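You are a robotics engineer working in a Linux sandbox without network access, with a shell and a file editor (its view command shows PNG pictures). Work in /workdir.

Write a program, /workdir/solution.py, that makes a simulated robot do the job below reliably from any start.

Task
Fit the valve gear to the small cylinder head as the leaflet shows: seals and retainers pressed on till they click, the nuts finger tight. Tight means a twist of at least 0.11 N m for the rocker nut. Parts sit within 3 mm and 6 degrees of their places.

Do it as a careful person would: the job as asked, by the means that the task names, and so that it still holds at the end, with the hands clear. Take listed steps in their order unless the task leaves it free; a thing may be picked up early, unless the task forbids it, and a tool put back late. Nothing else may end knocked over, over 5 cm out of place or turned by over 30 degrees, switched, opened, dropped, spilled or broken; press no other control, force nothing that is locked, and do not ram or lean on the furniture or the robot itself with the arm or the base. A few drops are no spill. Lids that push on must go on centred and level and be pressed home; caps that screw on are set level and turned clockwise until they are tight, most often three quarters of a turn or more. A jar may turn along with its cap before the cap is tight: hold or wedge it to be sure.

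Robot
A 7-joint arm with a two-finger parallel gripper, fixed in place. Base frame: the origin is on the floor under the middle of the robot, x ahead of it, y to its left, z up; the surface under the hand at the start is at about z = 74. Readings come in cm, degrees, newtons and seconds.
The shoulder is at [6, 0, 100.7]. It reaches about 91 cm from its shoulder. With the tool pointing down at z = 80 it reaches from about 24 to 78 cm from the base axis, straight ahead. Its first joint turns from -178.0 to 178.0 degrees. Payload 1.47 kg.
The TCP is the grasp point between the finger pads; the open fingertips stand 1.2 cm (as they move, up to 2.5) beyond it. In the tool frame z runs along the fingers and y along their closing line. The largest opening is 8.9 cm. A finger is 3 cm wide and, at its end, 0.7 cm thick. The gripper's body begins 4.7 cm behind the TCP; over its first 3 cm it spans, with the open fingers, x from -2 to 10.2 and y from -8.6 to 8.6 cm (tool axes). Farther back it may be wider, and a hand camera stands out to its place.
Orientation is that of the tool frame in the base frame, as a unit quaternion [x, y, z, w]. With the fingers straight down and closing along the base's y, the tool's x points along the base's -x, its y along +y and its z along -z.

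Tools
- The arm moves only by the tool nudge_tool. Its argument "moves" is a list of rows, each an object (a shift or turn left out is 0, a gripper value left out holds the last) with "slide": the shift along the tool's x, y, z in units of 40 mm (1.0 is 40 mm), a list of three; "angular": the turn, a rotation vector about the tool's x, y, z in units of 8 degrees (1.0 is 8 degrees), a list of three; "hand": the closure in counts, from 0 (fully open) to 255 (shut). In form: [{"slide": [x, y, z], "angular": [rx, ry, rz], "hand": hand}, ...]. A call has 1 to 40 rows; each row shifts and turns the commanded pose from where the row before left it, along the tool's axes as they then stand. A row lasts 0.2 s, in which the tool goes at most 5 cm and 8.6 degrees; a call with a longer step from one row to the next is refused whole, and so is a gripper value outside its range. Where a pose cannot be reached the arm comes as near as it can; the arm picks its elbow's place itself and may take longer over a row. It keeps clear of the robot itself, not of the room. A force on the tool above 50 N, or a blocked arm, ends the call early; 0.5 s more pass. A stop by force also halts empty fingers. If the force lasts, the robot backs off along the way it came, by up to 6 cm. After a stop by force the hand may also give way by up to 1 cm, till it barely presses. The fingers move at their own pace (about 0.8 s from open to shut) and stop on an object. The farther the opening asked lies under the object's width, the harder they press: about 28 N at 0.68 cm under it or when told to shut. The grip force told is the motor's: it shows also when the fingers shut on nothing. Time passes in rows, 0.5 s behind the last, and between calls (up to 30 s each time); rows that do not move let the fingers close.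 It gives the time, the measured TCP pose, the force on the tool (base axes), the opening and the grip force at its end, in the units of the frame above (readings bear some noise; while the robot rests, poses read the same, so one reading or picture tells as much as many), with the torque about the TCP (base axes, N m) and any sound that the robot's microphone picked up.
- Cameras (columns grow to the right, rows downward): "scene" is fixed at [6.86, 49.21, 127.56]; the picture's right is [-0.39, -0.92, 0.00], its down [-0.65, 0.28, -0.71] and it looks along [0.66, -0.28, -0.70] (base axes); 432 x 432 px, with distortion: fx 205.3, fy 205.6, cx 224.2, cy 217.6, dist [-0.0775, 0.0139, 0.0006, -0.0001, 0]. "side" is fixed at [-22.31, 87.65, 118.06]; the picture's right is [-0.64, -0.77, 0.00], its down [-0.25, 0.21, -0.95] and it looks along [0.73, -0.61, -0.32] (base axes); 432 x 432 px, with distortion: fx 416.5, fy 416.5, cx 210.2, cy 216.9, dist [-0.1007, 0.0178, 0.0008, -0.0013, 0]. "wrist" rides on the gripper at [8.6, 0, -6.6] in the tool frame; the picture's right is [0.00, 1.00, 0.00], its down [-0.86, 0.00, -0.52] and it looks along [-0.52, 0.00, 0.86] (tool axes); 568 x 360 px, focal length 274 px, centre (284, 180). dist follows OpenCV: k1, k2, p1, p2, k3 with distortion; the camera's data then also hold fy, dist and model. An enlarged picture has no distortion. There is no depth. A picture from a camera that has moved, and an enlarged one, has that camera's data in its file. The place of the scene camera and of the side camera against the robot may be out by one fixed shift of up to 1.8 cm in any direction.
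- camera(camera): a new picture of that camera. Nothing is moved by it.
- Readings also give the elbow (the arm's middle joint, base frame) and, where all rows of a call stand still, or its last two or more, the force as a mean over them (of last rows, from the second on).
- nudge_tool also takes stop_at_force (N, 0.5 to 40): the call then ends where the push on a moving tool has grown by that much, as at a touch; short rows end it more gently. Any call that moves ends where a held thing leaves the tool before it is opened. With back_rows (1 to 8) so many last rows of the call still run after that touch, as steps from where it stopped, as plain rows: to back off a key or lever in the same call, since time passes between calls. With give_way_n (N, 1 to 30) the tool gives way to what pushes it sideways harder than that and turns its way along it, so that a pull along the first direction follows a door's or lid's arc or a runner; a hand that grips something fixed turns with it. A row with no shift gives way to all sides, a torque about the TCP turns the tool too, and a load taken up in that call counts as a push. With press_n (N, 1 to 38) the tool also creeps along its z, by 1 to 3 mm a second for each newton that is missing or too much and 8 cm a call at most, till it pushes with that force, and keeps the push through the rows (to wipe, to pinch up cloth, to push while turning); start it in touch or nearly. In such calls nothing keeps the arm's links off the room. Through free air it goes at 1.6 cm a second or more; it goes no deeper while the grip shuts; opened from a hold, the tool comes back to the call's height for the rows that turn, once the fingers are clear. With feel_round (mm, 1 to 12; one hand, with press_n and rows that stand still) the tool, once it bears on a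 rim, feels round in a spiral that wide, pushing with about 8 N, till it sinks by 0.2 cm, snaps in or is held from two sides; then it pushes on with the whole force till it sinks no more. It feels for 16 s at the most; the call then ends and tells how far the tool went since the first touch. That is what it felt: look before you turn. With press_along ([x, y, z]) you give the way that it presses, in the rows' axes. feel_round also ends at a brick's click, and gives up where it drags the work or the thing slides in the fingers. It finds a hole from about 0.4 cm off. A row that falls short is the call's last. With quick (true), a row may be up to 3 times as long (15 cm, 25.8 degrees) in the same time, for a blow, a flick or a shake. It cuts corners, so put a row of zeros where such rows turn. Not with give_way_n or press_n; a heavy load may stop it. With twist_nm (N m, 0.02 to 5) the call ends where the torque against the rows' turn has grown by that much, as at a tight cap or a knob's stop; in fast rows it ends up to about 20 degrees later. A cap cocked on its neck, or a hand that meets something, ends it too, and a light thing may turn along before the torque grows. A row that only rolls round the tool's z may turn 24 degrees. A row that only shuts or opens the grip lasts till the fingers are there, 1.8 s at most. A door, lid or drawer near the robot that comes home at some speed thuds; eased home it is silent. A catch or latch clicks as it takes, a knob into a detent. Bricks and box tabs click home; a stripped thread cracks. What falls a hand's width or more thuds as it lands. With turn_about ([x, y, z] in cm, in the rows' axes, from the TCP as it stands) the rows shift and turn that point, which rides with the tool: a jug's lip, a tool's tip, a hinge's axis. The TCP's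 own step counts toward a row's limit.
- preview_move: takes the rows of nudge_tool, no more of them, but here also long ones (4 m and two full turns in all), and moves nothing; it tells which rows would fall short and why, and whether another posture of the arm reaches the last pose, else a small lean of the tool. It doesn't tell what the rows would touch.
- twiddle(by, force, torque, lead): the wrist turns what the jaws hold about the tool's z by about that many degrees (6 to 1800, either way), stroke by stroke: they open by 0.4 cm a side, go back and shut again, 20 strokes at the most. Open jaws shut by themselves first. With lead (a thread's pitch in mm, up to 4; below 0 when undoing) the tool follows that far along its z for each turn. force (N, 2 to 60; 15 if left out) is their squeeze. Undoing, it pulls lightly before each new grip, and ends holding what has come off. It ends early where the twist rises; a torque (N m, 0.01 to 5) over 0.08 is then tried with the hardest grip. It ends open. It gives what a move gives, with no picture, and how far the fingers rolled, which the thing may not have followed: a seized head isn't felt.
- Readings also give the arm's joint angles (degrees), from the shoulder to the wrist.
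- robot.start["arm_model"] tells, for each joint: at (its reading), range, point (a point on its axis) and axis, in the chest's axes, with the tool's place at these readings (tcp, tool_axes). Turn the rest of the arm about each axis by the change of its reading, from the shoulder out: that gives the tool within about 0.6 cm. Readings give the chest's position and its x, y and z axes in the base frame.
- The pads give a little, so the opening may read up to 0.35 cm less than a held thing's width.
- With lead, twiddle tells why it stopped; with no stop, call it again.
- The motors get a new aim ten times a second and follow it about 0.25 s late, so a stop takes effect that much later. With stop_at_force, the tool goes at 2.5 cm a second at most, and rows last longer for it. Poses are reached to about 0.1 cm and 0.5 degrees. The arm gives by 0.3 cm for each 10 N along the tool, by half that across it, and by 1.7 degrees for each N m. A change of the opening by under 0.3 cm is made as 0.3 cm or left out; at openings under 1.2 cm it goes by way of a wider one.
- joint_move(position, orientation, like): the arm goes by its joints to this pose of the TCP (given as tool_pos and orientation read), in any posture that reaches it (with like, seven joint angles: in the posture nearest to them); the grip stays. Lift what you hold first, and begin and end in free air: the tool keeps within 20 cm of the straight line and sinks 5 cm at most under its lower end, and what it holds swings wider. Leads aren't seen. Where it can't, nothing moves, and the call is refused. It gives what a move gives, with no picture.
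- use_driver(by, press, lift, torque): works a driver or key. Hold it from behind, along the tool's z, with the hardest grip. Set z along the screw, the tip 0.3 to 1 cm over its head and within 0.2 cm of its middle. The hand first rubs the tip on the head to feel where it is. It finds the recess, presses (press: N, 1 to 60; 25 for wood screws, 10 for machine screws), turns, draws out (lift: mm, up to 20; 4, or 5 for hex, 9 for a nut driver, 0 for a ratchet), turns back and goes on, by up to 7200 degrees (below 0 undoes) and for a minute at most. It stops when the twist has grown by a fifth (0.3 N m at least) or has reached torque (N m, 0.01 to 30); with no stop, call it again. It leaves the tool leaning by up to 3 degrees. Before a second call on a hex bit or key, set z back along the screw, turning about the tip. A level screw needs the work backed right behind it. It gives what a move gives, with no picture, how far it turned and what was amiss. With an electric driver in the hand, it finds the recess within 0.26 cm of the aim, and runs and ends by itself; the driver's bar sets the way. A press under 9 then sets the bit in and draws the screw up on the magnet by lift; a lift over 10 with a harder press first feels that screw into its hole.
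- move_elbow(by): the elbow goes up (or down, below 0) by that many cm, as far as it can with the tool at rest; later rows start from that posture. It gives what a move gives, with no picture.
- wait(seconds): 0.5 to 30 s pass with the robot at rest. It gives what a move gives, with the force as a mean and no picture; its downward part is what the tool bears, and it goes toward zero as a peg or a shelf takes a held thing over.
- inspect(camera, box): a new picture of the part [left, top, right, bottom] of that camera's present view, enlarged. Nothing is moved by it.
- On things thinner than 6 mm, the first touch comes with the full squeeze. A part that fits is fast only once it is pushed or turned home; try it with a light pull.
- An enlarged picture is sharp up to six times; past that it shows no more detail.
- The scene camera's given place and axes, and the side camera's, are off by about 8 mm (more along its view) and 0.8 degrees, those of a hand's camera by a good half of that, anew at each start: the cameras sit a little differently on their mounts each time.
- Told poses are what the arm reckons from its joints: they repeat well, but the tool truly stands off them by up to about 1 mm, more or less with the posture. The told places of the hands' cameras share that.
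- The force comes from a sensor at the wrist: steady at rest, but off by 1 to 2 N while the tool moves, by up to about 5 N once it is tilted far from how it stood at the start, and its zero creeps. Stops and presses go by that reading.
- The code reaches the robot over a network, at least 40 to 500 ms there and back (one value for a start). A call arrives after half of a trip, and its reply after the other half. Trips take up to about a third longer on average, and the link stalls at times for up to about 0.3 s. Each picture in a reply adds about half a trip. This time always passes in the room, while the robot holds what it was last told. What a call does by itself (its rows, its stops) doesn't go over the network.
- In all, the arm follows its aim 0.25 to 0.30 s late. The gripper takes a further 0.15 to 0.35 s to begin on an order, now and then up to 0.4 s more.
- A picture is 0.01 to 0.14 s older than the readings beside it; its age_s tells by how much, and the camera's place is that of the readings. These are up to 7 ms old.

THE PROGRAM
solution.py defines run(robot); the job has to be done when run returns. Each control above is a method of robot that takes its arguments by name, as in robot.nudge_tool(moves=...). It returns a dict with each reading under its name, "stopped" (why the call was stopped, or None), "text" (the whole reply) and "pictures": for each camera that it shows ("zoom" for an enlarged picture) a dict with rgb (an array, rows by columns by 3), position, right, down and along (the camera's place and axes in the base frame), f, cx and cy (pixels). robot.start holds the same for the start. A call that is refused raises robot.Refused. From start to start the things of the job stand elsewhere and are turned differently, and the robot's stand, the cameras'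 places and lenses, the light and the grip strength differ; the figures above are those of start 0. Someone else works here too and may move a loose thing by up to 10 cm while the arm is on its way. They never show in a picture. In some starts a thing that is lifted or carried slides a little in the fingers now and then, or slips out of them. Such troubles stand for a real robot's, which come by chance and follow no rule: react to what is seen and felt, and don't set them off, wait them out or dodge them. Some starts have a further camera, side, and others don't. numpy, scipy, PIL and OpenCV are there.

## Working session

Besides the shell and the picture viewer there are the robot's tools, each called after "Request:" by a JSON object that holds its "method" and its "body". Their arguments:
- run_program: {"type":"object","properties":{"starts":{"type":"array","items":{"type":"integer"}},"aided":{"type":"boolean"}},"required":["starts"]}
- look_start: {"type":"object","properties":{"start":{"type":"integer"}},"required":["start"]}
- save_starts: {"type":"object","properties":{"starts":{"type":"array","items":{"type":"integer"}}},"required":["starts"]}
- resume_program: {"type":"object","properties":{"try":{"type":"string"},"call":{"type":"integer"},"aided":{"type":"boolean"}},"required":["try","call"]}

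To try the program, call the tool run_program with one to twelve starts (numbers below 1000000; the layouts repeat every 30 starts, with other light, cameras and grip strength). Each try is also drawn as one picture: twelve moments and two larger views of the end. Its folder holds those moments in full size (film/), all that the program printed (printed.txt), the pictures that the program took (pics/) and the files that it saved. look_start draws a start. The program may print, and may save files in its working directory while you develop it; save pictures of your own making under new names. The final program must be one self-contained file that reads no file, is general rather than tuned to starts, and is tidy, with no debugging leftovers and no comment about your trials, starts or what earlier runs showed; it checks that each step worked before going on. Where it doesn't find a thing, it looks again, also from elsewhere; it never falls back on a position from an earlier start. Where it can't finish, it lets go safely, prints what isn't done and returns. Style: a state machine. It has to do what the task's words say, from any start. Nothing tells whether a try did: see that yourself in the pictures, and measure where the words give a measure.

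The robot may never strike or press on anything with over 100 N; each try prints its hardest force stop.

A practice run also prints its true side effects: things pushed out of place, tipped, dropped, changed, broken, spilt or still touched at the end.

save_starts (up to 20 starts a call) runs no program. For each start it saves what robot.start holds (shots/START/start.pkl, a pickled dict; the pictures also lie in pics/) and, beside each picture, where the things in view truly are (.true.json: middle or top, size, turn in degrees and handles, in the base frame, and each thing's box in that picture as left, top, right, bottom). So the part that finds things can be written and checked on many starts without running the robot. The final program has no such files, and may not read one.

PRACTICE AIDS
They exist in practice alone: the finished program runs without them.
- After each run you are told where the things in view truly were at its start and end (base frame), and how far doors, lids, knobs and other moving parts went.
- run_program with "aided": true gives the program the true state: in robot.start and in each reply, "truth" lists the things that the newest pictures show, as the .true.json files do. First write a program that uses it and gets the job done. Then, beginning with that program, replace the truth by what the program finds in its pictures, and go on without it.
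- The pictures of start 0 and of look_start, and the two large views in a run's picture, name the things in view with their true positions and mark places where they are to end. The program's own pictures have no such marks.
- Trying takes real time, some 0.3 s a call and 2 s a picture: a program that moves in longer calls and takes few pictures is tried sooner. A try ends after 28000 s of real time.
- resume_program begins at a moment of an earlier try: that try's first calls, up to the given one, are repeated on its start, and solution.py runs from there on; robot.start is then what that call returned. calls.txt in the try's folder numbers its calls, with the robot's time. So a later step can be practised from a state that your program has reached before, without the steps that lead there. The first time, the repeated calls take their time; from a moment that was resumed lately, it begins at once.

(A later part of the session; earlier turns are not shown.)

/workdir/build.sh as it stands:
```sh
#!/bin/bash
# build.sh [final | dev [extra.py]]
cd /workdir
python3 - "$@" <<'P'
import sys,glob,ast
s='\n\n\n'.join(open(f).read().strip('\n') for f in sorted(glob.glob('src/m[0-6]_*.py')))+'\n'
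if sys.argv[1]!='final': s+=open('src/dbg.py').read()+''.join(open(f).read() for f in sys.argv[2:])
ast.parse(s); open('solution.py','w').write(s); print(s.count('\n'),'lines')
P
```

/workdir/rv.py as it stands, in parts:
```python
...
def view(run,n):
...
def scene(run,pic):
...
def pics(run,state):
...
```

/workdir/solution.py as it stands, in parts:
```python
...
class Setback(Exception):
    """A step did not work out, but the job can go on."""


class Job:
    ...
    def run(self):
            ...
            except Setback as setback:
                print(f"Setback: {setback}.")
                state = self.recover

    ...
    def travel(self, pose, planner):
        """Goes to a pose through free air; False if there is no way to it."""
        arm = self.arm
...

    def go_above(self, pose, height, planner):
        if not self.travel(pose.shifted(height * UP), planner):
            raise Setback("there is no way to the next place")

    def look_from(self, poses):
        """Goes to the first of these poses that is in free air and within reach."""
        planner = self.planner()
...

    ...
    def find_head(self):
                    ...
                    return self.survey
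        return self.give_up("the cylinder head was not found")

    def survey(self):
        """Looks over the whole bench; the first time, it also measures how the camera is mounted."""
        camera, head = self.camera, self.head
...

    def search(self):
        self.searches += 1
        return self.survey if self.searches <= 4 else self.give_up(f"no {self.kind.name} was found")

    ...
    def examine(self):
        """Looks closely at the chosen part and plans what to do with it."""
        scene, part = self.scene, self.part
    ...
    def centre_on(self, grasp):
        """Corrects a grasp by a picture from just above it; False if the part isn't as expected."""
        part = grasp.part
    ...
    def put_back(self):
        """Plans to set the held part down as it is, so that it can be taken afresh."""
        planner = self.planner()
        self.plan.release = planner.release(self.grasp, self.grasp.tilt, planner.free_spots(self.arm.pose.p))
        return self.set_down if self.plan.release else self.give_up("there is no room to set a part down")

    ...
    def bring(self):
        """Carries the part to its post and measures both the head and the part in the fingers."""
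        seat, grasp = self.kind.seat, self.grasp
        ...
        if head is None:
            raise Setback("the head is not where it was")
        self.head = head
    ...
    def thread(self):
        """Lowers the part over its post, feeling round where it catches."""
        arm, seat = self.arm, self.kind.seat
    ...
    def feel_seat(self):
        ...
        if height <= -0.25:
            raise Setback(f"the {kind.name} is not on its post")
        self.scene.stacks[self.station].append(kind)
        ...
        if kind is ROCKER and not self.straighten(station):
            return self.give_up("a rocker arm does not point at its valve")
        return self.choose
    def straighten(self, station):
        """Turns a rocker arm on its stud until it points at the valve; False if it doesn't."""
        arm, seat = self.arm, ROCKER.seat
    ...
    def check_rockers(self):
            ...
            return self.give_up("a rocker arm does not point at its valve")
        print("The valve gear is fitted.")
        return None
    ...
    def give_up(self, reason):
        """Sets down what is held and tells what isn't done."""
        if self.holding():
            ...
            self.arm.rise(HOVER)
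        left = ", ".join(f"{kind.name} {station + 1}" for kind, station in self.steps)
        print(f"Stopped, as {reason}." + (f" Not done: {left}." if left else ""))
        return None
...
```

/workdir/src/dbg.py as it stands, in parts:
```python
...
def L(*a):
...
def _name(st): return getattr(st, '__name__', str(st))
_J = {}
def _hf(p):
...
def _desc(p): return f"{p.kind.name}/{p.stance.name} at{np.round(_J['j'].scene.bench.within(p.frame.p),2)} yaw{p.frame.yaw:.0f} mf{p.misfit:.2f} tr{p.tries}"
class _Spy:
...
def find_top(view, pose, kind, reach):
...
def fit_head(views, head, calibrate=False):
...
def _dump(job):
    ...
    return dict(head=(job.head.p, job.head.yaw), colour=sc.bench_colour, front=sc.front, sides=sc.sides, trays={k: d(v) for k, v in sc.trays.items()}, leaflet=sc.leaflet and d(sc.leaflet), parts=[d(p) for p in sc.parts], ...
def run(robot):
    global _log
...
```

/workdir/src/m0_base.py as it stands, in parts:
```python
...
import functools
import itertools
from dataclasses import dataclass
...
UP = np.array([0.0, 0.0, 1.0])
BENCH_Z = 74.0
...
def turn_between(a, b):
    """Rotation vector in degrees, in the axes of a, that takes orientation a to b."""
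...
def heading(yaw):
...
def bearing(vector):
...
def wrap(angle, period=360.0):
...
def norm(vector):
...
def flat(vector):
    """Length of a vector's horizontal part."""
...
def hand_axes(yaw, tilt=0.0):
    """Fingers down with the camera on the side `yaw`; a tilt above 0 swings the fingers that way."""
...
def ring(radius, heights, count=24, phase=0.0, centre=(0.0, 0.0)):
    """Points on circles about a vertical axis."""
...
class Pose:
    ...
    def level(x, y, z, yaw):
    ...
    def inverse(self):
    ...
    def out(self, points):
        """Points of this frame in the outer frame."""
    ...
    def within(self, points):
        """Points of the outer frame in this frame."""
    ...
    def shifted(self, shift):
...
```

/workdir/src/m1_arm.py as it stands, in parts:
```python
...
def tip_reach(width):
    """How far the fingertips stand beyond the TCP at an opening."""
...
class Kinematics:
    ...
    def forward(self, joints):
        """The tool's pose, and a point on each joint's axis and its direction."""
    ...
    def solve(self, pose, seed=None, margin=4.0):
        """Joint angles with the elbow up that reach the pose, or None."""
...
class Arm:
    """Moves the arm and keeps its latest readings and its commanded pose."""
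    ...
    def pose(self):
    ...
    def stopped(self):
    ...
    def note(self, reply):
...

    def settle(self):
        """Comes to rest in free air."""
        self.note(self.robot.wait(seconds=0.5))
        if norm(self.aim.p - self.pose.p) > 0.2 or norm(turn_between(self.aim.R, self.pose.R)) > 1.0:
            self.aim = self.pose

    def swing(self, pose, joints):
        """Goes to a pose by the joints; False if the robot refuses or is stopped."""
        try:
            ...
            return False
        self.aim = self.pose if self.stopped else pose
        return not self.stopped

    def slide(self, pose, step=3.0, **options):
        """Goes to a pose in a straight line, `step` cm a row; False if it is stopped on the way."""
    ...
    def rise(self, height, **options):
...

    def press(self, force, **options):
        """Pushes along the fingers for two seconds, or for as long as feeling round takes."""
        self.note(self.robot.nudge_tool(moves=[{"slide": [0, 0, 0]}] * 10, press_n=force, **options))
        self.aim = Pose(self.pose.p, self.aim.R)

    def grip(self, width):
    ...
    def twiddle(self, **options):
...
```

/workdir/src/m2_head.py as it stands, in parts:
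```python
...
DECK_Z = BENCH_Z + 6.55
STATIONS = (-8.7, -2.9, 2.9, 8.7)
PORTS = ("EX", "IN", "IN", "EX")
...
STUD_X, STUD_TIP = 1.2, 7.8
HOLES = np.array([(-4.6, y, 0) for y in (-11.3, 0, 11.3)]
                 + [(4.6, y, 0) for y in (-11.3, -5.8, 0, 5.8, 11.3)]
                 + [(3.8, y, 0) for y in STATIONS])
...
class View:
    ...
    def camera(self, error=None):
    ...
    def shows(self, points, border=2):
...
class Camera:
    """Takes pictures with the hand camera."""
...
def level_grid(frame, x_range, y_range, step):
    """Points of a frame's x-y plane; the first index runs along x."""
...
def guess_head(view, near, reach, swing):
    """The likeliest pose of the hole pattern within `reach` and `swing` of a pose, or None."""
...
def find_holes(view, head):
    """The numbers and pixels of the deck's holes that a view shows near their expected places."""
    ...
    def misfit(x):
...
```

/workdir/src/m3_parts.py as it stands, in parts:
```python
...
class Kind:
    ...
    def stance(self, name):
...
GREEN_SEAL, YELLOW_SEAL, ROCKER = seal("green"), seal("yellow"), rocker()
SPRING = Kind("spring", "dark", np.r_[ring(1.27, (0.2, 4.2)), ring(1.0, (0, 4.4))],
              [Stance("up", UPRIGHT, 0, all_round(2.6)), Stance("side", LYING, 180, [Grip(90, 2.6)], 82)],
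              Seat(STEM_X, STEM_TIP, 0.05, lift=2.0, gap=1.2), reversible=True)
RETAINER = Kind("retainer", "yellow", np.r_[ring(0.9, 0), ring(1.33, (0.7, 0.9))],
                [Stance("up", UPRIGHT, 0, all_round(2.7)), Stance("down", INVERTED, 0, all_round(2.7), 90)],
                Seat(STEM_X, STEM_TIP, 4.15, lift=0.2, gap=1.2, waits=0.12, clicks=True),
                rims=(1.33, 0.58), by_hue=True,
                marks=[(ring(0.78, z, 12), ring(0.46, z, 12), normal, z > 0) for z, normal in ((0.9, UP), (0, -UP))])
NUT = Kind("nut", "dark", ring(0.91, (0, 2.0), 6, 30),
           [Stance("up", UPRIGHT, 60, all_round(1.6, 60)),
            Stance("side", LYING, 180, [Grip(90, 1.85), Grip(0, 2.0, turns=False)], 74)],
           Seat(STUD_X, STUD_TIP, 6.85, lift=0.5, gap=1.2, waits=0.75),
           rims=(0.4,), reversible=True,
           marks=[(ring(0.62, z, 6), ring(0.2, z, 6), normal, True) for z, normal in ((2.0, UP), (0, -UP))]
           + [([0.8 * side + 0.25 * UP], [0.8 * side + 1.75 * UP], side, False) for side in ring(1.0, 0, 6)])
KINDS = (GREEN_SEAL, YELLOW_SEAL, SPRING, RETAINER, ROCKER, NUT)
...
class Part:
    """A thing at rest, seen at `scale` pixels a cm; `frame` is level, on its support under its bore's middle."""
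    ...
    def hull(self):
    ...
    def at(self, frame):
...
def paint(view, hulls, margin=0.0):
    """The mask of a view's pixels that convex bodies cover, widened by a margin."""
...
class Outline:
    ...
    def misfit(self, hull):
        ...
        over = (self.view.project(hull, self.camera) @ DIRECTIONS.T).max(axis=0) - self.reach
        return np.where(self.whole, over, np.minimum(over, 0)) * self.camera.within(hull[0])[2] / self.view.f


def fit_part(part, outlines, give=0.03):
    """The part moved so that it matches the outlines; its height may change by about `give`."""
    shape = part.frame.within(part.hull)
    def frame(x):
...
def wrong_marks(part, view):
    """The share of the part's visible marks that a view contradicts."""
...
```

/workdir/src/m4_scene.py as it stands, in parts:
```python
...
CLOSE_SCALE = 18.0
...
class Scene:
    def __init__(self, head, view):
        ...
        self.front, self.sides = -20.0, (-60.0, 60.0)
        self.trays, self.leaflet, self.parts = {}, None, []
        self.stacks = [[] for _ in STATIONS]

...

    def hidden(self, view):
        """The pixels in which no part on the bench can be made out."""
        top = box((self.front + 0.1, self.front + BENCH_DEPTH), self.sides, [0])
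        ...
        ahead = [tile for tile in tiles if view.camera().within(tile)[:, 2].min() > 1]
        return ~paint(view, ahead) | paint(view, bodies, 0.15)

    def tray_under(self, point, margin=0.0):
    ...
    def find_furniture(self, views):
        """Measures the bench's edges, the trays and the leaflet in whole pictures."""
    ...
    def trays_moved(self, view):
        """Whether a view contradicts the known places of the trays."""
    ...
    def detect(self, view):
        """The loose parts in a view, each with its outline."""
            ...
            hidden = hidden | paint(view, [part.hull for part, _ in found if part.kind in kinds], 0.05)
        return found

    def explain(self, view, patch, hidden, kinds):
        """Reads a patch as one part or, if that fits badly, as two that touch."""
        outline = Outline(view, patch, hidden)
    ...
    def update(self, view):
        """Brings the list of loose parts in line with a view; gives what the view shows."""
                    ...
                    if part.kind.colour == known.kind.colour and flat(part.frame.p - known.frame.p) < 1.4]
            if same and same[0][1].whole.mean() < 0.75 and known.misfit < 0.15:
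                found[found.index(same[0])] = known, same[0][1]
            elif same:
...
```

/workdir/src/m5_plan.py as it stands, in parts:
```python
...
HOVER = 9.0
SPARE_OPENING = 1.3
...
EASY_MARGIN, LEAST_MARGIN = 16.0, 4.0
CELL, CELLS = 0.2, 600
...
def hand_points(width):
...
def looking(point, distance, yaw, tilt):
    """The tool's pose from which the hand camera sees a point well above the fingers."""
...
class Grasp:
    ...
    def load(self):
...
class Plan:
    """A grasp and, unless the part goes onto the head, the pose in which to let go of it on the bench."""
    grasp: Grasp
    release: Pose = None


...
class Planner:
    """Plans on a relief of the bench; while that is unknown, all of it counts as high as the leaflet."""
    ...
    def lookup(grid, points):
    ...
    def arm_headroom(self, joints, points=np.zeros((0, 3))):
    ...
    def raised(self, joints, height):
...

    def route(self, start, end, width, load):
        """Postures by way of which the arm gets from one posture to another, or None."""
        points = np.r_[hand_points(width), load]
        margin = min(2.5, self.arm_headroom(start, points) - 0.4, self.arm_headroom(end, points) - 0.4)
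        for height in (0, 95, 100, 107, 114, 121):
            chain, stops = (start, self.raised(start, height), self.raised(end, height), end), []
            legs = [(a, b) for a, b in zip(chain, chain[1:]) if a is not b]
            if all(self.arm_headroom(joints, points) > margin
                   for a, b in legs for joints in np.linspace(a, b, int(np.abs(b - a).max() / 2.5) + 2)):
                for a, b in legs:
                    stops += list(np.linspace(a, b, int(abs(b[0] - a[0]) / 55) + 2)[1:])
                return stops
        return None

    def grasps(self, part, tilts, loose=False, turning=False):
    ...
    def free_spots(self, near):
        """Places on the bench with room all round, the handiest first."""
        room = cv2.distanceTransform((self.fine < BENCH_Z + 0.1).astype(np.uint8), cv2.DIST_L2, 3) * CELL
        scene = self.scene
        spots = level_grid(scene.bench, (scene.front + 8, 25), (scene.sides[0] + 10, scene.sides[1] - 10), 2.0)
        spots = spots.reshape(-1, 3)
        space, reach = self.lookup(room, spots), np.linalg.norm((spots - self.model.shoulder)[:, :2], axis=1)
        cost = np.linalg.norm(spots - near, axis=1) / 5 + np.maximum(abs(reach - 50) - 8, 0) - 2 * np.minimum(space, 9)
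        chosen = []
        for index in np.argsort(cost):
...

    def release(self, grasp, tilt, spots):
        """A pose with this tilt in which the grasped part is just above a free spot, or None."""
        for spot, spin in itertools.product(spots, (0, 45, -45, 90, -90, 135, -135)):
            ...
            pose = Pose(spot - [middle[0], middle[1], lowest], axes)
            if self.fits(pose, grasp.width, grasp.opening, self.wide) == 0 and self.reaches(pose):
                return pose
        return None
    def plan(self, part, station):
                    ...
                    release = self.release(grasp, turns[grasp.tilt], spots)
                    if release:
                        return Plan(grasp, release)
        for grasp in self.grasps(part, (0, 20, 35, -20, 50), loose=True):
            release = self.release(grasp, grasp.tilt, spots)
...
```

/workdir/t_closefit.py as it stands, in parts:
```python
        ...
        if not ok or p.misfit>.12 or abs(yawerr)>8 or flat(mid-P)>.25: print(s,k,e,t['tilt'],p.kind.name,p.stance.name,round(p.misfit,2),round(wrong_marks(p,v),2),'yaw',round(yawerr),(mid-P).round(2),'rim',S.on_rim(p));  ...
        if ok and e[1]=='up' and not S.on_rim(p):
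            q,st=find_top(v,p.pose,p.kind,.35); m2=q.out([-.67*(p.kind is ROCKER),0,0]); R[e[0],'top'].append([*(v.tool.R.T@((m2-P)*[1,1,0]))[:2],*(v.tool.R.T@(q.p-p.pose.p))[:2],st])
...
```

```bash
cd /workdir && grep -h -o "'stop': '[^']*" runs/022_start0/log.txt runs/022_start8/log.txt runs/022_start2/log.txt | sed 's/row [0-9]*//' | sort | uniq -c | sort -rn | head; cp -r src src_022
python3 - <<'P'
import re
def sub(f,a,b,n=1):
    s=open(f).read(); assert s.count(a)>=1,(f,a); open(f,'w').write(s.replace(a,b,n))
# ---- arm
f='src/m1_arm.py'
sub(f,'''    def settle(self):
        """Comes to rest in free air."""
        self.note(self.robot.wait(seconds=0.5))
        if norm(self.aim.p - self.pose.p) > 0.2 or norm(turn_between(self.aim.R, self.pose.R)) > 1.0:
            self.aim = self.pose
''','''    def settle(self, tolerance=0.2):
        """Comes to rest in free air, and takes the pose as its aim if the two have drifted apart."""
        self.note(self.robot.wait(seconds=0.5))
        if norm(turn_between(self.aim.R, self.pose.R)) > 1.0:
            self.aim = self.pose
        elif norm(self.aim.p - self.pose.p) > tolerance:
            self.aim = Pose(self.pose.p, self.aim.R)
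''')
sub(f,'''        """Goes to a pose by the joints; False if the robot refuses or is stopped."""''','''        """Goes towards a pose by the joints; False if the robot refuses."""''')
sub(f,'''        self.aim = self.pose if self.stopped else pose
        return not self.stopped
''','''        self.aim = self.pose if self.stopped else pose
        return True
''')
sub(f,'''    def press(self, force, **options):
        """Pushes along the fingers for two seconds, or for as long as feeling round takes."""
        self.note(self.robot.nudge_tool(moves=[{"slide": [0, 0, 0]}] * 10, press_n=force, **options))
''','''    def feel_round(self, reach):
        """Pushes lightly along the fingers and spirals out by `reach` mm until the held part sinks."""
        self.note(self.robot.nudge_tool(moves=[{"slide": [0, 0, 0]}] * 10, press_n=10, feel_round=reach))
''')
# ---- views know the load
f='src/m2_head.py'
# ---- parts
f='src/m3_parts.py'
sub(f,'''           + [([0.8 * side + 0.25 * UP], [0.8 * side + 1.75 * UP], side, False) for side in ring(1.0, 0, 6)])''',
'''           + [([0.8 * side + z * UP], [0.8 * side + UP], side, False) for side in ring(1.0, 0, 6) for z in (0.3, 1.7)])''')
# ---- scene
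f='src/m4_scene.py'
sub(f,'''    def hidden(self, view):
        """The pixels in which no part on the bench can be made out."""''','''    def hidden(self, view):
        """The pixels in which no part on the bench can be made out."""''')
sub(f,'''        return ~paint(view, ahead) | paint(view, bodies, 0.15)
''','''        load = [] if self.load is None else [view.tool.out(self.load)]
        return ~paint(view, ahead) | paint(view, bodies, 0.15) | paint(view, load, 0.6)
''')
sub(f,'''        self.trays, self.leaflet, self.parts = {}, None, []
''','''        self.trays, self.leaflet, self.parts, self.load = {}, None, [], None
''')
sub(f,'''            if same and same[0][1].whole.mean() < 0.75 and known.misfit < 0.15:
''','''            if same and same[0][1].whole.mean() < 0.75 and known.misfit < 0.15 and same[0][1].matches(known.hull):
''')
sub(f,'''        return found


    def measure''','''        return found

    def measure''')
f='src/m3_parts.py'
sub(f,'''        return np.where(self.whole, over, np.minimum(over, 0)) * self.camera.within(hull[0])[2] / self.view.f
''','''        return np.where(self.whole, over, np.minimum(over, 0)) * self.camera.within(hull[0])[2] / self.view.f

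    def matches(self, hull):
        return np.abs(self.misfit(hull)).max() < 0.35
''')
P
cat > /tmp/tn.py <<'P'
import sys; sys.path.insert(0,'/workdir')
from rv import *
import rv
def mk2(run,pic):
    S=scene(run,pic); S.load=None; return S
for n,step,half in pics('022_start0','examine'):
    if step<16: continue
    v=view('022_start0',n); S=mk2('022_start0',n)
    for p,o in S.detect(v):
        if p.kind is not NUT: continue
        t=min(v.truth,key=lambda t: flat(np.array(t['centre'])-p.middle))
        alt=fit_part(p.at(Pose.level(*p.frame.p,p.frame.yaw+90)),[o])
        print(n,p.stance.name,t['name'],t['tilt'],'yawerr',round(wrap(p.frame.yaw-t['yaw']-90-10.7,180)),round(p.misfit,3),round(wrong_marks(p,v),2),'alt',round(wrap(alt.frame.yaw-p.frame.yaw,180)),round(alt.misfit,3),round(wrong_marks(alt,v),2))
P
sed -i 's/S.parts=\[part(t) for t in d\[.parts.\]\];/S.load=None; &/' rv.py; python3 /tmp/tn.py
```

```text
     43 'stop': 'stopped in : the force on the tool changed by as much as was asked; the commanded pose now lies on the ro
     11 'stop': 'stopped in : the force on the tool changed by as much as was asked; the commanded pose now lies on the r
      7 'stop': 'stopped in : it sank and bears again, or is held from two sides; the commanded pose is now the measured 
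      4 'stop': 'the twist at the wrist rose to the torque asked for
      1 'stop': 'stopped in : the force on the tool passed its limit at 50 N (the readings are from after the stop); the c
92 side stem seal 0 yawerr 80 0.061 0.0 alt -90 0.093 1.0
93 up stem seal 0 yawerr -12 0.03 0.0 alt 84 0.065 0.0
97 side rocker nut 90 yawerr 0 0.034 0.02 alt 90 0.066 0.69
98 up rocker nut 180 yawerr 79 0.032 0.0 alt 90 0.069 0.0
102 side rocker nut 90 yawerr 33 0.066 0.0 alt 89 0.111 0.7
102 side rocker nut 90 yawerr -1 0.044 0.01 alt 90 0.077 0.93
103 side rocker nut 90 yawerr -88 0.041 0.0 alt -88 0.154 0.55
103 side rocker nut 90 yawerr -11 0.039 0.0 alt 89 0.07 0.74
104 side rocker nut 0 yawerr 32 0.036 0.0 alt -89 0.149 0.2
104 up rocker nut 0 yawerr 77 0.022 0.0 alt 85 0.063 0.0
108 side checking spring 0 yawerr 67 0.055 0.1 alt 90 0.084 0.88
109 side checking spring 0 yawerr -25 0.044 0.0 alt -89 0.075 0.57
110 up checking spring 0 yawerr -55 0.021 0.0 alt -86 0.063 0.0
```

```bash
cd /workdir && grep -A1 -E "pic(102|108) " runs/022_start0/log.txt | cut -c1-200; python3 - <<'P'
import sys; sys.path.insert(0,'/workdir')
from rv import *
for n in (102,108):
    v=view('022_start0',n); S=scene('022_start0',n)
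    print(n,[(p.kind.name,p.stance.name,S.bench.within(p.frame.p).round(1),round(p.frame.yaw)) for p,o in S.detect(v)])
P
timeout 550 python3 t_closefit.py 2>&1 | tail -40 | cut -c1-220
```

```text
    pic102 half7.0
    sees nut/side at[ -2.55 -48.5   -0.01] yaw150 mf0.07 tr0; nut/side at[ -2.9  -44.06  -0.  ] yaw25 mf0.08 tr0
--
    pic108 half7.0
    sees nut/side at[ -2.59 -48.5   -0.  ] yaw60 mf0.08 tr0
102 [('nut', 'side', array([ -2.5, -48.5,  -0. ]), 150), ('nut', 'side', array([ -2.8, -44.1,  -0. ]), 116)]
108 [('nut', 'side', array([ -2.5, -48.5,  -0. ]), 150)]
Traceback (most recent call last):
  File "/workdir/t_closefit.py", line 19, in <module>
    q,st=find_top(v,p.pose,p.kind,.35); m2=q.out([-.67*(p.kind is ROCKER),0,0]); R[e[0],'top'].append([*(v.tool.R.T@((m2-P)*[1,1,0]))[:2],*(v.tool.R.T@(q.p-p.pose.p))[:2],st])
         ~~~~~~~~^^^^^^^^^^^^^^^^^^^^^
  File "<string>", line 673, in find_top
ValueError: max() iterable argument is empty
```

```bash
cd /workdir && sed -i "s/if ok and e\[1\]=='up' and not S.on_rim(p):/if ok and e[1]=='up' and p.kind.rims and not S.on_rim(p):/" t_closefit.py && (timeout 550 python3 t_closefit.py > /tmp/closefit.txt 2>&1 &) ; python3 - <<'P'
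def sub(f,a,b,n=1):
    s=open(f).read(); assert s.count(a)>=1,(f,a); open(f,'w').write(s.replace(a,b,n))
f='src/m5_plan.py'
sub(f,'''    def route(self, start, end, width, load):
        """Postures by way of which the arm gets from one posture to another, or None."""
        points = np.r_[hand_points(width), load]
        margin = min(2.5, self.arm_headroom(start, points) - 0.4, self.arm_headroom(end, points) - 0.4)
        for height in (0, 95, 100, 107, 114, 121):
            chain, stops = (start, self.raised(start, height), self.raised(end, height), end), []
            legs = [(a, b) for a, b in zip(chain, chain[1:]) if a is not b]
            if all(self.arm_headroom(joints, points) > margin
                   for a, b in legs for joints in np.linspace(a, b, int(np.abs(b - a).max() / 2.5) + 2)):
                for a, b in legs:
                    stops += list(np.linspace(a, b, int(abs(b[0] - a[0]) / 55) + 2)[1:])
                return stops
        return None
''','''    def stops(self, start, end, sag):
        """Postures on the way between two, so that the tool sinks by `sag` at most from one to the next."""
        places = np.array([self.model.forward(joints)[0].p for joints in np.linspace(start, end, 5)])
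        bulge = np.linalg.norm(places - np.linspace(places[0], places[-1], 5), axis=1).max()
        if bulge < 4 * sag and places[:, 2].min() > places[[0, -1], 2].min() - sag:
            return [end]
        return self.stops(start, (start + end) / 2, sag) + self.stops((start + end) / 2, end, sag)

    def route(self, start, end, points, sag):
        """Postures by way of which the arm takes these points of the tool from one posture to another, or None."""
        margin = min(2.5, self.arm_headroom(start, points) - 0.4, self.arm_headroom(end, points) - 0.4)
        for height in (0, 95, 100, 107, 114, 121):
            chain = (start, self.raised(start, height), self.raised(end, height), end)
            legs = [(a, b) for a, b in zip(chain, chain[1:]) if a is not b]
            if all(self.arm_headroom(joints, points) > margin
                   for a, b in legs for joints in np.linspace(a, b, int(np.abs(b - a).max() / 2.5) + 2)):
                return [stop for a, b in legs for stop in self.stops(a, b, sag)]
        return None
''')
sub(f,'''        room = cv2.distanceTransform((self.fine < BENCH_Z + 0.1).astype(np.uint8), cv2.DIST_L2, 3) * CELL
        scene = self.scene
        spots = level_grid(scene.bench, (scene.front + 8, 25), (scene.sides[0] + 10, scene.sides[1] - 10), 2.0)
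        spots = spots.reshape(-1, 3)
        space, reach = self.lookup(room, spots), np.linalg.norm((spots - self.model.shoulder)[:, :2], axis=1)
''','''        room = cv2.distanceTransform((self.fine < BENCH_Z + 0.1).astype(np.uint8), cv2.DIST_L2, 3) * CELL
        scene = self.scene
        spots = level_grid(scene.bench, (scene.front, 25), scene.sides, 2.0).reshape(-1, 3)
        x, y, _ = scene.bench.within(spots).T
        space = np.min([self.lookup(room, spots), x - scene.front - 2, y - scene.sides[0] - 4, scene.sides[1] - y - 4], 0)
        reach = np.linalg.norm((spots - self.model.shoulder)[:, :2], axis=1)
''')
sub(f,'''    def release(self, grasp, tilt, spots):
''','''    def has_room(self, grasp, pose):
        """Whether the hand can set its load on the bare bench at a pose, and open there."""
        return (self.lookup(self.wide, pose.out(grasp.load)).max() < BENCH_Z + 0.1
                and self.fits(pose, grasp.width, grasp.opening, self.wide) == 0)

    def release(self, grasp, tilt, spots):
''')
sub(f,'''            if self.fits(pose, grasp.width, grasp.opening, self.wide) == 0 and self.reaches(pose):
''','''            if self.has_room(grasp, pose) and self.reaches(pose):
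''')
sub(f,'''    """A grasp and, unless the part goes onto the head, the pose in which to let go of it on the bench."""
    grasp: Grasp
    release: Pose = None
''','''    """A grasp and, unless the part goes onto the head, the pose and the tilt in which to let go of it."""
    grasp: Grasp
    release: Pose = None
    tilt: float = 0.0
''')
sub(f,'''                    if release:
                        return Plan(grasp, release)
''','''                    if release:
                        return Plan(grasp, release, turns[grasp.tilt])
''')
sub(f,'''            if release:
                return Plan(grasp, release)
''','''            if release:
                return Plan(grasp, release, grasp.tilt)
''')
P
cat > src/m6_job.py <<'P'
# ---------------------------------------------------------------------------------------------
# The job
# ---------------------------------------------------------------------------------------------

STEPS = ([(GREEN_SEAL if port == "EX" else YELLOW_SEAL, station) for station, port in enumerate(PORTS)]
         + list(itertools.product((SPRING, RETAINER, ROCKER, NUT), range(len(STATIONS)))))
SURVEYS = ((-30, 0, 30), (-45, -15, 0, 15, 45))
CLEAR_Z = DECK_Z + STUD_TIP + 7.0
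TOUCH_FORCE = 6.0
CLICK_FORCES = (27, 33, 38)
NUT_TORQUE, NUT_LEAD = 0.2, 1.25
SEAT_TOLERANCE = 0.25
MOST_STATES, MOST_SURVEYS = 80, 6


class Setback(Exception):
    """A step did not work out, but the job can go on."""


class Job:
    """A state machine: each state is a method that does one thing and returns the next state."""

    def __init__(self, robot):
        self.robot = robot
        self.arm = Arm(robot)
        self.camera = Camera(robot, self.arm)
        self.shoulder = self.arm.model.shoulder
        self.head = self.scene = None
        self.steps = list(STEPS)
        self.part = self.plan = self.grasp = None
        self.in_the_way = self.tight = False
        self.excess = 0.0
        self.visits = Counter()

    def run(self):
        state = self.find_head
        while state:
            state = self.advance(state)

    def advance(self, state):
        """Runs one state. Each part has only so many of them, so the job always comes to an end."""
        self.visits[state] += 1
        if self.visits.total() > MOST_STATES or self.visits[self.survey] + self.visits[self.find_head] > MOST_SURVEYS:
            return self.give_up("it got no further after many attempts")
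        try:
            return state()
        except (Setback, self.robot.Refused) as setback:
            print(f"Setback: {setback}.")
            return self.recover

    # ----- moving and looking

    @property
    def kind(self):
        return self.steps[0][0]

    @property
    def station(self):
        return self.steps[0][1]

    def planner(self, moving=None):
        return Planner(self.arm.model, self.scene, moving)

    def check_hold(self):
        if self.grasp and abs(self.arm.width - self.grasp.width) > 0.3:
            raise Setback(f"the {self.grasp.part.kind.name} has slipped")

    def travel(self, pose, planner):
        """Goes to a pose through free air; False if there is no way to it."""
        arm = self.arm
        joints = arm.model.solve(pose, margin=EASY_MARGIN)
        joints = arm.model.solve(pose) if joints is None else joints
        points = np.r_[hand_points(arm.width), self.grasp.load if self.grasp else np.zeros((0, 3))]
        for sag in (2.5, 0.6) if joints is not None else ():
            for stop in planner.route(arm.joints, joints, points, sag) or ():
                if not arm.swing(pose if stop is joints else arm.model.forward(stop)[0], stop):
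                    break
                self.check_hold()
                if arm.stopped:
                    raise Setback("the arm was stopped on its way")
                if stop is joints:
                    return True
        return False

    def go_above(self, pose, height):
        if not self.travel(pose.shifted(height * UP), self.planner()):
            raise Setback("there is no way to the next place")

    def look_from(self, poses):
        """Goes to the first of these poses that is in free air and within reach."""
        planner = self.planner()
        for pose in poses:
            joints = self.arm.model.solve(pose, margin=10.0)
            if joints is not None and planner.arm_headroom(joints, hand_points(self.arm.width)) > 2.0:
                if self.travel(pose, planner):
                    return True
        return False

    def look_at(self, point, distance, yaw=None, tilts=(19, 30, 8, 41, 0, 52)):
        outward = bearing(point - self.shoulder)
        yaws = [outward + spin for spin in (0, 50, -50, 100, -100)]
        return self.look_from(looking(point, distance + more, side, tilt) for tilt in tilts for more in (0, 8)
                              for side in ([] if yaw is None else [yaw]) + yaws)

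    # ----- states: finding things

    def find_head(self):
        self.arm.rise(max(0.0, 112 - self.arm.pose.p[2]))
        first = bearing(self.arm.pose.p - self.shoulder)
        for side in first + np.array([0, 45, -45, 90, -90]):
            point = np.r_[(self.shoulder + 52 * heading(side))[:2], DECK_Z]
            for _ in range(3):
                if not self.look_at(point, 52, tilts=(27, 35, 43)):
                    break
                view = self.camera.view()
                head = guess_head(view, Pose.level(*point, bearing(point - self.shoulder)), 45, 90)
                if head is None:
                    break
                point, close = head.p, self.camera.view(head.p, 14)
                head = fit_head([close], head)
                if head is not None and len(find_holes(close, head)[0]) >= 8:
                    self.head = head
                    return self.survey
        return self.give_up("the cylinder head was not found")

    def survey(self):
        """Looks over the whole bench; the first time, it also measures how the camera is mounted."""
        camera, head = self.camera, self.head
        whole, tiles, rolls = [], [], []
        for y in SURVEYS[self.visits[self.survey] % 2 == 0]:
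            if self.look_at(head.out([0, y, BENCH_Z - DECK_Z]), 56, head.yaw, (25, 32, 39, 46)):
                whole.append(camera.view())
                tiles += [camera.view(head.out([x, y, BENCH_Z - DECK_Z]), 15) for x in (-12, 12)]
        if self.look_at(head.out([18, 0, BENCH_Z - DECK_Z]), 62, head.yaw, (44, 52, 36)):
            whole.append(camera.view())
        for yaw in head.yaw + np.array([-120, 0, 120]) if self.scene is None else ():
            above = np.r_[head.p[:2], 105.0]
            if self.look_from(Pose(above + out * heading(yaw), hand_axes(yaw, tilt))
                              for out, tilt in ((3, 0), (0, 10), (-3, 20))):
                rolls.append(camera.view())
        of_head = whole + rolls + [view for view in tiles if view.shows(head.out(HOLES)).all()]
        head = fit_head(of_head, head, calibrate=bool(rolls)) if whole else None
        if head is None:
            return self.find_head
        scene = Scene(head, whole[len(whole) // 2 - 1])
        scene.find_furniture(whole)
        if self.scene:
            scene.stacks, scene.parts = self.scene.stacks, self.scene.parts
        self.head, self.scene = head, scene
        for view in tiles:
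            scene.update(view)
        return self.choose

    def choose(self):
        """Chooses the nearest part that is, or on a closer look may be, of the kind that is due."""
        if not self.steps:
            return self.check_rockers
        parts = [part for part in self.scene.parts
                 if part.kind is self.kind or part.kind.colour == self.kind.colour and part.scale < CLOSE_SCALE]
        if not parts:
            return self.survey if self.visits[self.survey] < 4 else self.give_up(f"no {self.kind.name} was found")
        self.part, self.in_the_way = min(parts, key=lambda part: (
            part.tries + 3 * (part.kind is not self.kind), flat(part.frame.p - self.arm.pose.p))), False
        return self.examine

    def examine(self):
        """Looks closely at the chosen part and plans what to do with it."""
        scene, part = self.scene, self.part
        if not self.look_at(part.middle, 30, bearing(part.middle - self.shoulder) + wrap(50 * part.tries, 150)):
            part.tries += 1
            return self.choose
        view = self.camera.view(part.middle, 7)
        if self.visits[self.survey] < 2 and scene.trays_moved(view):
            return self.survey
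        near = [seen for seen, _ in scene.update(view)
                if seen.kind.colour == part.kind.colour and flat(seen.frame.p - part.frame.p) < 2.0]
        if not near:
            scene.parts = [other for other in scene.parts if other is not part]
            return self.look_round
        part = self.part = min(near, key=lambda seen: flat(seen.frame.p - part.frame.p))
        if part.kind is not self.kind and not self.in_the_way:
            return self.choose
        self.plan = self.planner(part).plan(part, None if self.in_the_way else self.station)
        if self.plan:
            return self.pick
        part.tries += 1
        others = [other for other in scene.parts if other is not part and flat(other.frame.p - part.frame.p) < 9]
        if self.in_the_way or not others:
            return self.choose
        self.part = min(others, key=lambda other: flat(other.frame.p - part.frame.p) + 3 * other.tries)
        self.in_the_way = True
        return self.examine

    def look_round(self):
        """Takes in the surroundings of a part that was not as expected."""
        if self.look_at(self.part.middle, 42):
            self.scene.update(self.camera.view(self.part.middle, 14))
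        return self.choose

    # ----- states: picking up and setting down

    def pick(self):
        arm, part, grasp = self.arm, self.part, self.plan.grasp
        part.tries += 1
        arm.grip(grasp.opening)
        self.go_above(grasp.pose, HOVER)
        if grasp.tilt == 0 and not self.centre_on(grasp):
            return self.look_round
        arm.slide(grasp.pose.shifted(HOVER * UP))
        if not arm.slide(grasp.pose, 0.5, stop_at_force=TOUCH_FORCE):
            if arm.pose.p[2] > grasp.pose.p[2] + 0.25:
                arm.slide(grasp.pose.shifted(HOVER * UP))
                return self.look_round
            arm.rise(0.15)
        arm.grip(0)
        if abs(arm.width - grasp.width) > 0.3:
            arm.grip(grasp.opening)
            arm.rise(HOVER)
            return self.look_round
        self.take(grasp)
        self.scene.parts.remove(part)
        arm.rise(HOVER)
        self.check_hold()
        return self.set_down if self.plan.release else self.bring

    def centre_on(self, grasp):
        """Corrects a grasp by a picture from just above it; False if the part isn't as expected."""
        part = grasp.part
        view = self.camera.view(part.middle, 2 + np.ptp(part.kind.hull, axis=0).max() / 2)
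        for seen, outline in self.scene.detect(view):
            if seen.kind.colour == part.kind.colour and flat(seen.frame.p - part.frame.p) < 0.7:
                if self.plan.release:
                    return True
                if seen.kind is not part.kind or seen.stance is not part.stance:
                    return False
                grasp.pose = grasp.pose.shifted((fit_part(part, [outline]).pose.p - part.pose.p) * [1, 1, 0])
                return True
        return False

    def set_down(self):
        """Puts the held part on a spot of the bench that is seen to be free, turned as planned."""
        arm, grasp, pose = self.arm, self.grasp, self.plan.release
        for _ in range(3):
            self.go_above(pose, HOVER)
            spot = np.r_[pose.out(grasp.load.mean(axis=0))[:2], BENCH_Z]
            self.scene.update(self.camera.view(spot, 6))
            planner = self.planner()
            if planner.has_room(grasp, pose):
                break
            pose = planner.release(grasp, self.plan.tilt, planner.free_spots(spot)) or pose
        else:
            raise Setback("there is no room to set the part down")
        self.check_hold()
        arm.slide(pose, 0.5, stop_at_force=TOUCH_FORCE)
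        self.let_go()
        arm.rise(HOVER)
        kind = grasp.part.kind
        self.part, self.in_the_way = Part(kind, kind.stances[0], Pose.level(*spot, 0), misfit=np.inf), False
        self.scene.parts.append(self.part)
        return self.examine

    def put_back(self):
        """Plans to set the held part down as it is, so that it can be taken afresh."""
        planner, grasp = self.planner(), self.grasp
        spots = planner.free_spots(self.arm.pose.p)
        first = (self.visits[self.put_back] - 1) % max(len(spots), 1)
        self.plan = Plan(grasp, planner.release(grasp, grasp.tilt, spots[first:] + spots[:first]), grasp.tilt)
        return self.set_down if self.plan.release else self.give_up("there is no room to set a part down")

    def take(self, grasp):
        self.grasp, self.scene.load = grasp, grasp.load

    def let_go(self):
        self.arm.grip(self.grasp.opening)
        self.grasp = self.scene.load = None

    # ----- states: fitting

    def seated(self, above=0.0):
        return seated(self.plan.grasp, self.head, self.station).shifted(above * UP)

    def bring(self):
        """Carries the part to its post and measures both the head and the part in the fingers."""
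        kind, seat, grasp = self.kind, self.kind.seat, self.grasp
        self.go_above(self.seated(), STUD_TIP + 3.0 - seat.z)
        if not self.arm.slide(self.seated(seat.tip + 1.0 - seat.z), 0.5, stop_at_force=TOUCH_FORCE):
            raise Setback("something is in the way above the post")
        view = self.camera.view()
        self.check_hold()
        head = fit_head([view], self.head)
        if head is None:
            raise Setback("the head is not where it was")
        self.head = head
        if kind.rims:
            expected = view.tool @ grasp.held
            pose, strength = find_top(self.camera.view(expected.out(UP * kind.height), 2.0), expected, kind, 0.5)
            if strength > 1.8 and norm(pose.p - expected.p) < 0.2:
                grasp.held = view.tool.inverse() @ pose
            elif self.visits[self.put_back] < 2:
                self.arm.rise(4.0)
                return self.put_back
        return self.thread

    def thread(self):
        """Lowers the part over its post, feeling round where it catches."""
        arm, seat = self.arm, self.kind.seat
        above, end = self.seated(seat.tip + 0.6 - seat.z), self.seated(seat.waits)
        arm.heard = ""
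        arm.slide(above)
        for attempt in range(4):
            if attempt:
                arm.feel_round(1 + attempt)
                arm.rise(0.4)
                arm.settle()
            arm.rise(end.p[2] - 0.15 - arm.aim.p[2], step=0.3, stop_at_force=TOUCH_FORCE)
            self.check_hold()
            short = arm.pose.p[2] - end.p[2]
            if short < 0.13 and self.kind is NUT:
                return self.tighten
            if short < (0.6 if attempt else 0.13) and self.kind is not NUT:
                self.let_go()
                return self.feel_seat
        arm.rise(above.p[2] + 4.0 - arm.aim.p[2])
        self.check_hold()
        return self.put_back

    def tighten(self):
        """Runs the nut down until the wrist feels the full twist."""
        self.grasp = self.scene.load = None
        for _ in range(6):
            self.arm.twiddle(by=720, force=15, torque=NUT_TORQUE, lead=NUT_LEAD)
            self.tight = "torque asked" in self.arm.stopped
            if self.tight:
                break
        return self.feel_seat

    def feel_seat(self):
        """Sets the fingertips on the part to feel how high it sits, and presses it home if it is to click."""
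        arm, kind, seat = self.arm, self.kind, self.kind.seat
        top = self.head.out([seat.x, STATIONS[self.station], seat.z + kind.height + tip_reach(seat.gap)])
        above = Pose(top + (seat.waits + 0.8) * UP, self.seated().R)
        arm.rise(above.p[2] - arm.aim.p[2])
        arm.settle(tolerance=0.0)
        arm.slide(above)
        arm.grip(seat.gap)
        arm.rise(top[2] - 0.5 - arm.aim.p[2], step=0.15, stop_at_force=TOUCH_FORCE)
        self.excess = arm.pose.p[2] - top[2]
        for force in CLICK_FORCES if seat.clicks and -SEAT_TOLERANCE < self.excess < 0.7 else ():
            if "snap" not in arm.heard:
                arm.rise(-2.8, step=0.08, stop_at_force=force)
        arm.rise(2.5)
        arm.grip(self.plan.grasp.opening)
        arm.rise(CLEAR_Z - arm.aim.p[2])
        arm.settle()
        if self.excess <= -SEAT_TOLERANCE:
            raise Setback(f"the {kind.name} is not on its post")
        if "snap" in arm.heard if seat.clicks else self.excess < SEAT_TOLERANCE and (self.tight or kind is not NUT):
            return self.tick_off
        return self.take_off

    def take_off(self):
        """Tries a part that doesn't seem home with a light pull; if it comes, it goes back to the bench."""
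        arm, kind, grasp = self.arm, self.kind, self.plan.grasp
        arm.slide(self.seated(max(self.excess, 0.0)), 0.5, stop_at_force=TOUCH_FORCE)
        for _ in range(3 if kind is NUT else 0):
            if arm.pose.p[2] < self.seated(kind.seat.waits + 0.15).p[2]:
                arm.twiddle(by=-1080, force=15, lead=-NUT_LEAD)
        arm.grip(0)
        self.take(grasp)
        self.check_hold()
        fast = not arm.rise(1.0, step=0.1, stop_at_force=7)
        if fast:
            self.let_go()
        arm.rise(CLEAR_Z - arm.aim.p[2])
        self.check_hold()
        if not fast:
            return self.put_back
        if kind.seat.clicks and self.excess < SEAT_TOLERANCE:
            return self.tick_off
        return self.give_up(f"a {kind.name} is stuck on its post")

    def tick_off(self):
        kind, station = self.steps.pop(0)
        self.scene.stacks[station].append(kind)
        self.visits.clear()
        if kind is ROCKER and not self.straighten(station, 3.0):
            return self.give_up("a rocker arm does not point at its valve")
        return self.choose

    def straighten(self, station, tolerance):
        """Turns a rocker arm on its stud until it points at the valve; False if it doesn't."""
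        arm, seat = self.arm, ROCKER.seat
        width = ROCKER.stances[0].grips[0].width
        place = Pose.level(*self.head.out([seat.x, STATIONS[station], seat.z]), self.head.yaw)
        for side in (0, 0, 50, -50, 0):
            rocker = Part(ROCKER, ROCKER.stances[0], place)
            if not self.look_at(rocker.middle, 24, self.head.yaw + side):
                continue
            rocker = self.scene.measure(self.camera.view(rocker.middle, 6), rocker)
            if rocker is None:
                continue
            if abs(wrap(rocker.frame.yaw - self.head.yaw)) < tolerance:
                return True
            pose = Pose(place.p + (seat.lift + tip_reach(width)) * UP, hand_axes(rocker.frame.yaw))
            arm.grip(width + SPARE_OPENING)
            self.go_above(pose, HOVER)
            if arm.slide(pose, 0.5, stop_at_force=TOUCH_FORCE):
                arm.grip(0)
                arm.slide(Pose(pose.p, hand_axes(self.head.yaw)), twist_nm=0.3)
                arm.grip(width + SPARE_OPENING)
            arm.rise(HOVER)
        return False

    # ----- states: ending

    def check_rockers(self):
        if not all([self.straighten(station, 4.5) for station in range(len(STATIONS))]):
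            return self.give_up("a rocker arm does not point at its valve")
        print("The valve gear is fitted.")
        return None

    def recover(self):
        """Gets the hand clear; then sets down what it still holds, or else looks at everything again."""
        arm = self.arm
        arm.note(self.robot.wait(seconds=1.0))
        if self.grasp and arm.width < 0.5:
            self.let_go()
        elif self.grasp:
            self.grasp.width = arm.width
        arm.aim = arm.pose
        arm.rise(np.clip(CLEAR_Z + 1.0 - arm.pose.p[2], 1.0, 12.0), step=0.5, stop_at_force=15)
        arm.settle()
        return self.put_back if self.grasp else self.survey if self.head else self.find_head

    def give_up(self, reason):
        """Sets down what is held and tells what isn't done."""
        if self.grasp:
            self.arm.rise(BENCH_Z - self.arm.aim.p[2], step=0.8, stop_at_force=TOUCH_FORCE)
            self.let_go()
            self.arm.rise(HOVER)
        left = ", ".join(f"{kind.name} {station + 1}" for kind, station in self.steps)
        print(f"Stopped, as {reason}." + (f" Not done: {left}." if left else ""))
        return None


def run(robot):
    Job(robot).run()
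P
sed -i 's/^import itertools$/import itertools\nfrom collections import Counter/' src/m0_base.py
python3 - <<'P'
s=open('/workdir/src/dbg.py').read()
i=s.index('def run(robot):')
s=s[:i]+'''_print = print
def print(*a, **k):
    _print(*a, **k)
    if 'file' not in k and _log: _print('  SETBACK' if 'Setback' in str(a[0]) else '  PRINT', *a, file=_log, flush=True)
TIME_CAP, CALL_CAP = 3300, 1700
def run(robot):
    global _log
    _log = open('log.txt', 'w'); spy = _Spy(robot); job = _J['j'] = Job(spy)
    state = job.find_head; dumps = []
    if 'PREPARE' in globals(): state = PREPARE(job) or state
    t_first = robot.start['time']
    while state:
        if job.arm.reply['time'] - t_first > TIME_CAP or spy.n > CALL_CAP: print('DEV CAP reached'); break
        _J['state'] = was = _name(state); t0 = _tm.process_time()
        L(f"== {was} c{spy.n} step{20 - len(job.steps)} visits{job.visits.total()}")
        if job.scene and was in ('examine', 'bring', 'recover', 'set_down'):
            dumps.append((spy.n, spy.pics, _dump(job))); _pk.dump(dumps, open('scenes.pkl', 'wb'))
            if was == 'examine': L('    part', _desc(job.part))
        try:
            state = job.advance(state)
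            if was == 'survey' and job.scene:
                sc = job.scene
                L('    scene', sc.front, sc.sides, [_desc(t) for t in sc.trays.values()], sc.leaflet and _desc(sc.leaflet), [sum(p.kind is k for p in sc.parts) for k in KINDS])
            if _name(state) == 'pick':
                g = job.plan.grasp; rel = job.plan.release
                L(f"    plan tilt{g.tilt} yaw{wrap(g.yaw - bearing(g.pose.p - job.shoulder)):.0f} r{flat(g.pose.p - job.shoulder):.0f} w{g.width} {g.part.stance.name} held{g.held.p}", rel and f"-> {_hf(rel.p)} tilt{np.degrees(np.arcsin(rel.R[2, 0])):.0f}")
        except Exception:
            L(_tb.format_exc()); raise
        if _tm.process_time() - t0 > 6: L(f'    cpu {_tm.process_time() - t0:.1f}')
        if 'STOP' in globals() and STOP(job, state): break
    L('END', len(job.steps)); _print('END left', len(job.steps), 'calls', spy.n, 'pics', spy.pics, 't', job.arm.reply['time'])
'''
open('/workdir/src/dbg.py','w').write(s)
P
python3 -V; ./build.sh dev; sleep 200; cut -c1-200 /tmp/closefit.txt
```

```text
Python 3.13.15
1664 lines
2 p1 ('nut', 'side') 90 nut side 0.12 0.0 yaw 10 [-0.06 -0.05 -0.01] rim False
3 p1 ('nut', 'side') 90 nut side 0.14 0.0 yaw -37 [-0.01  0.05 -0.01] rim True
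3 p2 ('nut', 'side') 90 nut side 0.02 0.0 yaw 13 [ 0.03  0.09 -0.01] rim False
4 p4 ('rocker', 'up') 11 rocker arm down 0.07 0.1 yaw -179 [-0.19  0.07 -0.52] rim True
7 p2 ('nut', 'side') 90 nut side 0.07 0.0 yaw -28 [ 0.17  0.03 -0.02] rim False
13 p1 ('rocker', 'side') 90 rocker arm side 0.04 0.0 yaw -87 [-0.06 -0.02  0.05] rim False
13 p3 ('nut', 'side') 90 nut side 0.03 0.14 yaw 8 [ 0.02 -0.04 -0.01] rim False
14 p1 ('rocker', 'up') 12 rocker arm up 0.14 0.0 yaw 2 [-0.03 -0.19 -0.36] rim True
19 p2 ('rocker', 'up') 15 rocker arm up 0.17 0.0 yaw 0 [-0.15 -0.05 -0.44] rim True
21 p2 ('rocker', 'up') 17 rocker arm up 0.1 0.0 yaw 2 [-0.05 -0.27 -0.38] rim True
21 p9 ('spring', 'up') 0 spring up 0.15 0.25 yaw 0 [ 0.1  -0.05  0.01] rim False
25 p1 ('nut', 'side') 90 nut side 0.06 0.0 yaw 10 [-0.01  0.02 -0.02] rim True
27 p5 ('rocker', 'up') none
27 p7 ('spring', 'up') 0 spring up 0.26 0.25 yaw 0 [-0.12  0.05  0.01] rim False
('nut', 'side') 35 [-0.016  0.025 -0.016  0.042  0.033  0.    -0.026] [0.076 0.081 0.002 0.03  0.028 0.024 5.834]
('rocker', 'top') 47 [-0.026  0.016  0.032 -0.01   2.826] [0.056 0.063 0.04  0.022 0.267]
('rocker', 'up') 47 [-0.05   0.027  0.002  0.025 -0.008  0.     0.111] [0.058 0.062 0.005 0.007 0.014 0.    0.497]
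('spring', 'up') 66 [-0.009  0.006  0.002  0.026 -0.007  0.25   0.   ] [0.063 0.057 0.005 0.039 0.036 0.    0.   ]
('seal', 'top') 46 [-0.018 -0.014  0.055 -0.001  2.74 ] [0.047 0.068 0.027 0.011 0.156]
('seal', 'up') 46 [-0.071 -0.005 -0.026  0.022  0.015  0.002  0.   ] [0.049 0.065 0.001 0.007 0.014 0.024 0.   ]
('retainer', 'top') 18 [-0.037  0.005  0.     0.     3.323] [0.052 0.07  0.    0.    0.211]
('retainer', 'up') 18 [-0.051  0.005 -0.081  0.01   0.005  0.     0.   ] [0.053 0.07  0.001 0.003 0.003 0.011 0.   ]
('seal', 'down') 5 [-0.046  0.003 -0.025  0.016 -0.004  0.     0.   ] [0.05  0.088 0.002 0.027 0.032 0.005 0.   ]
('seal', 'side') 1 [-0.019 -0.025 -0.029  0.051 -0.021  0.     0.508] [0. 0. 0. 0. 0. 0. 0.]
('spring', 'side') 2 [-0.065 -0.071 -0.036  0.073  0.046  0.25   0.683] [0.014 0.03  0.    0.009 0.011 0.    0.108]
('rocker', 'side') 1 [ -0.042   0.018   0.053   0.043  -0.022   0.    -86.647] [0. 0. 0. 0. 0. 0. 0.]
```

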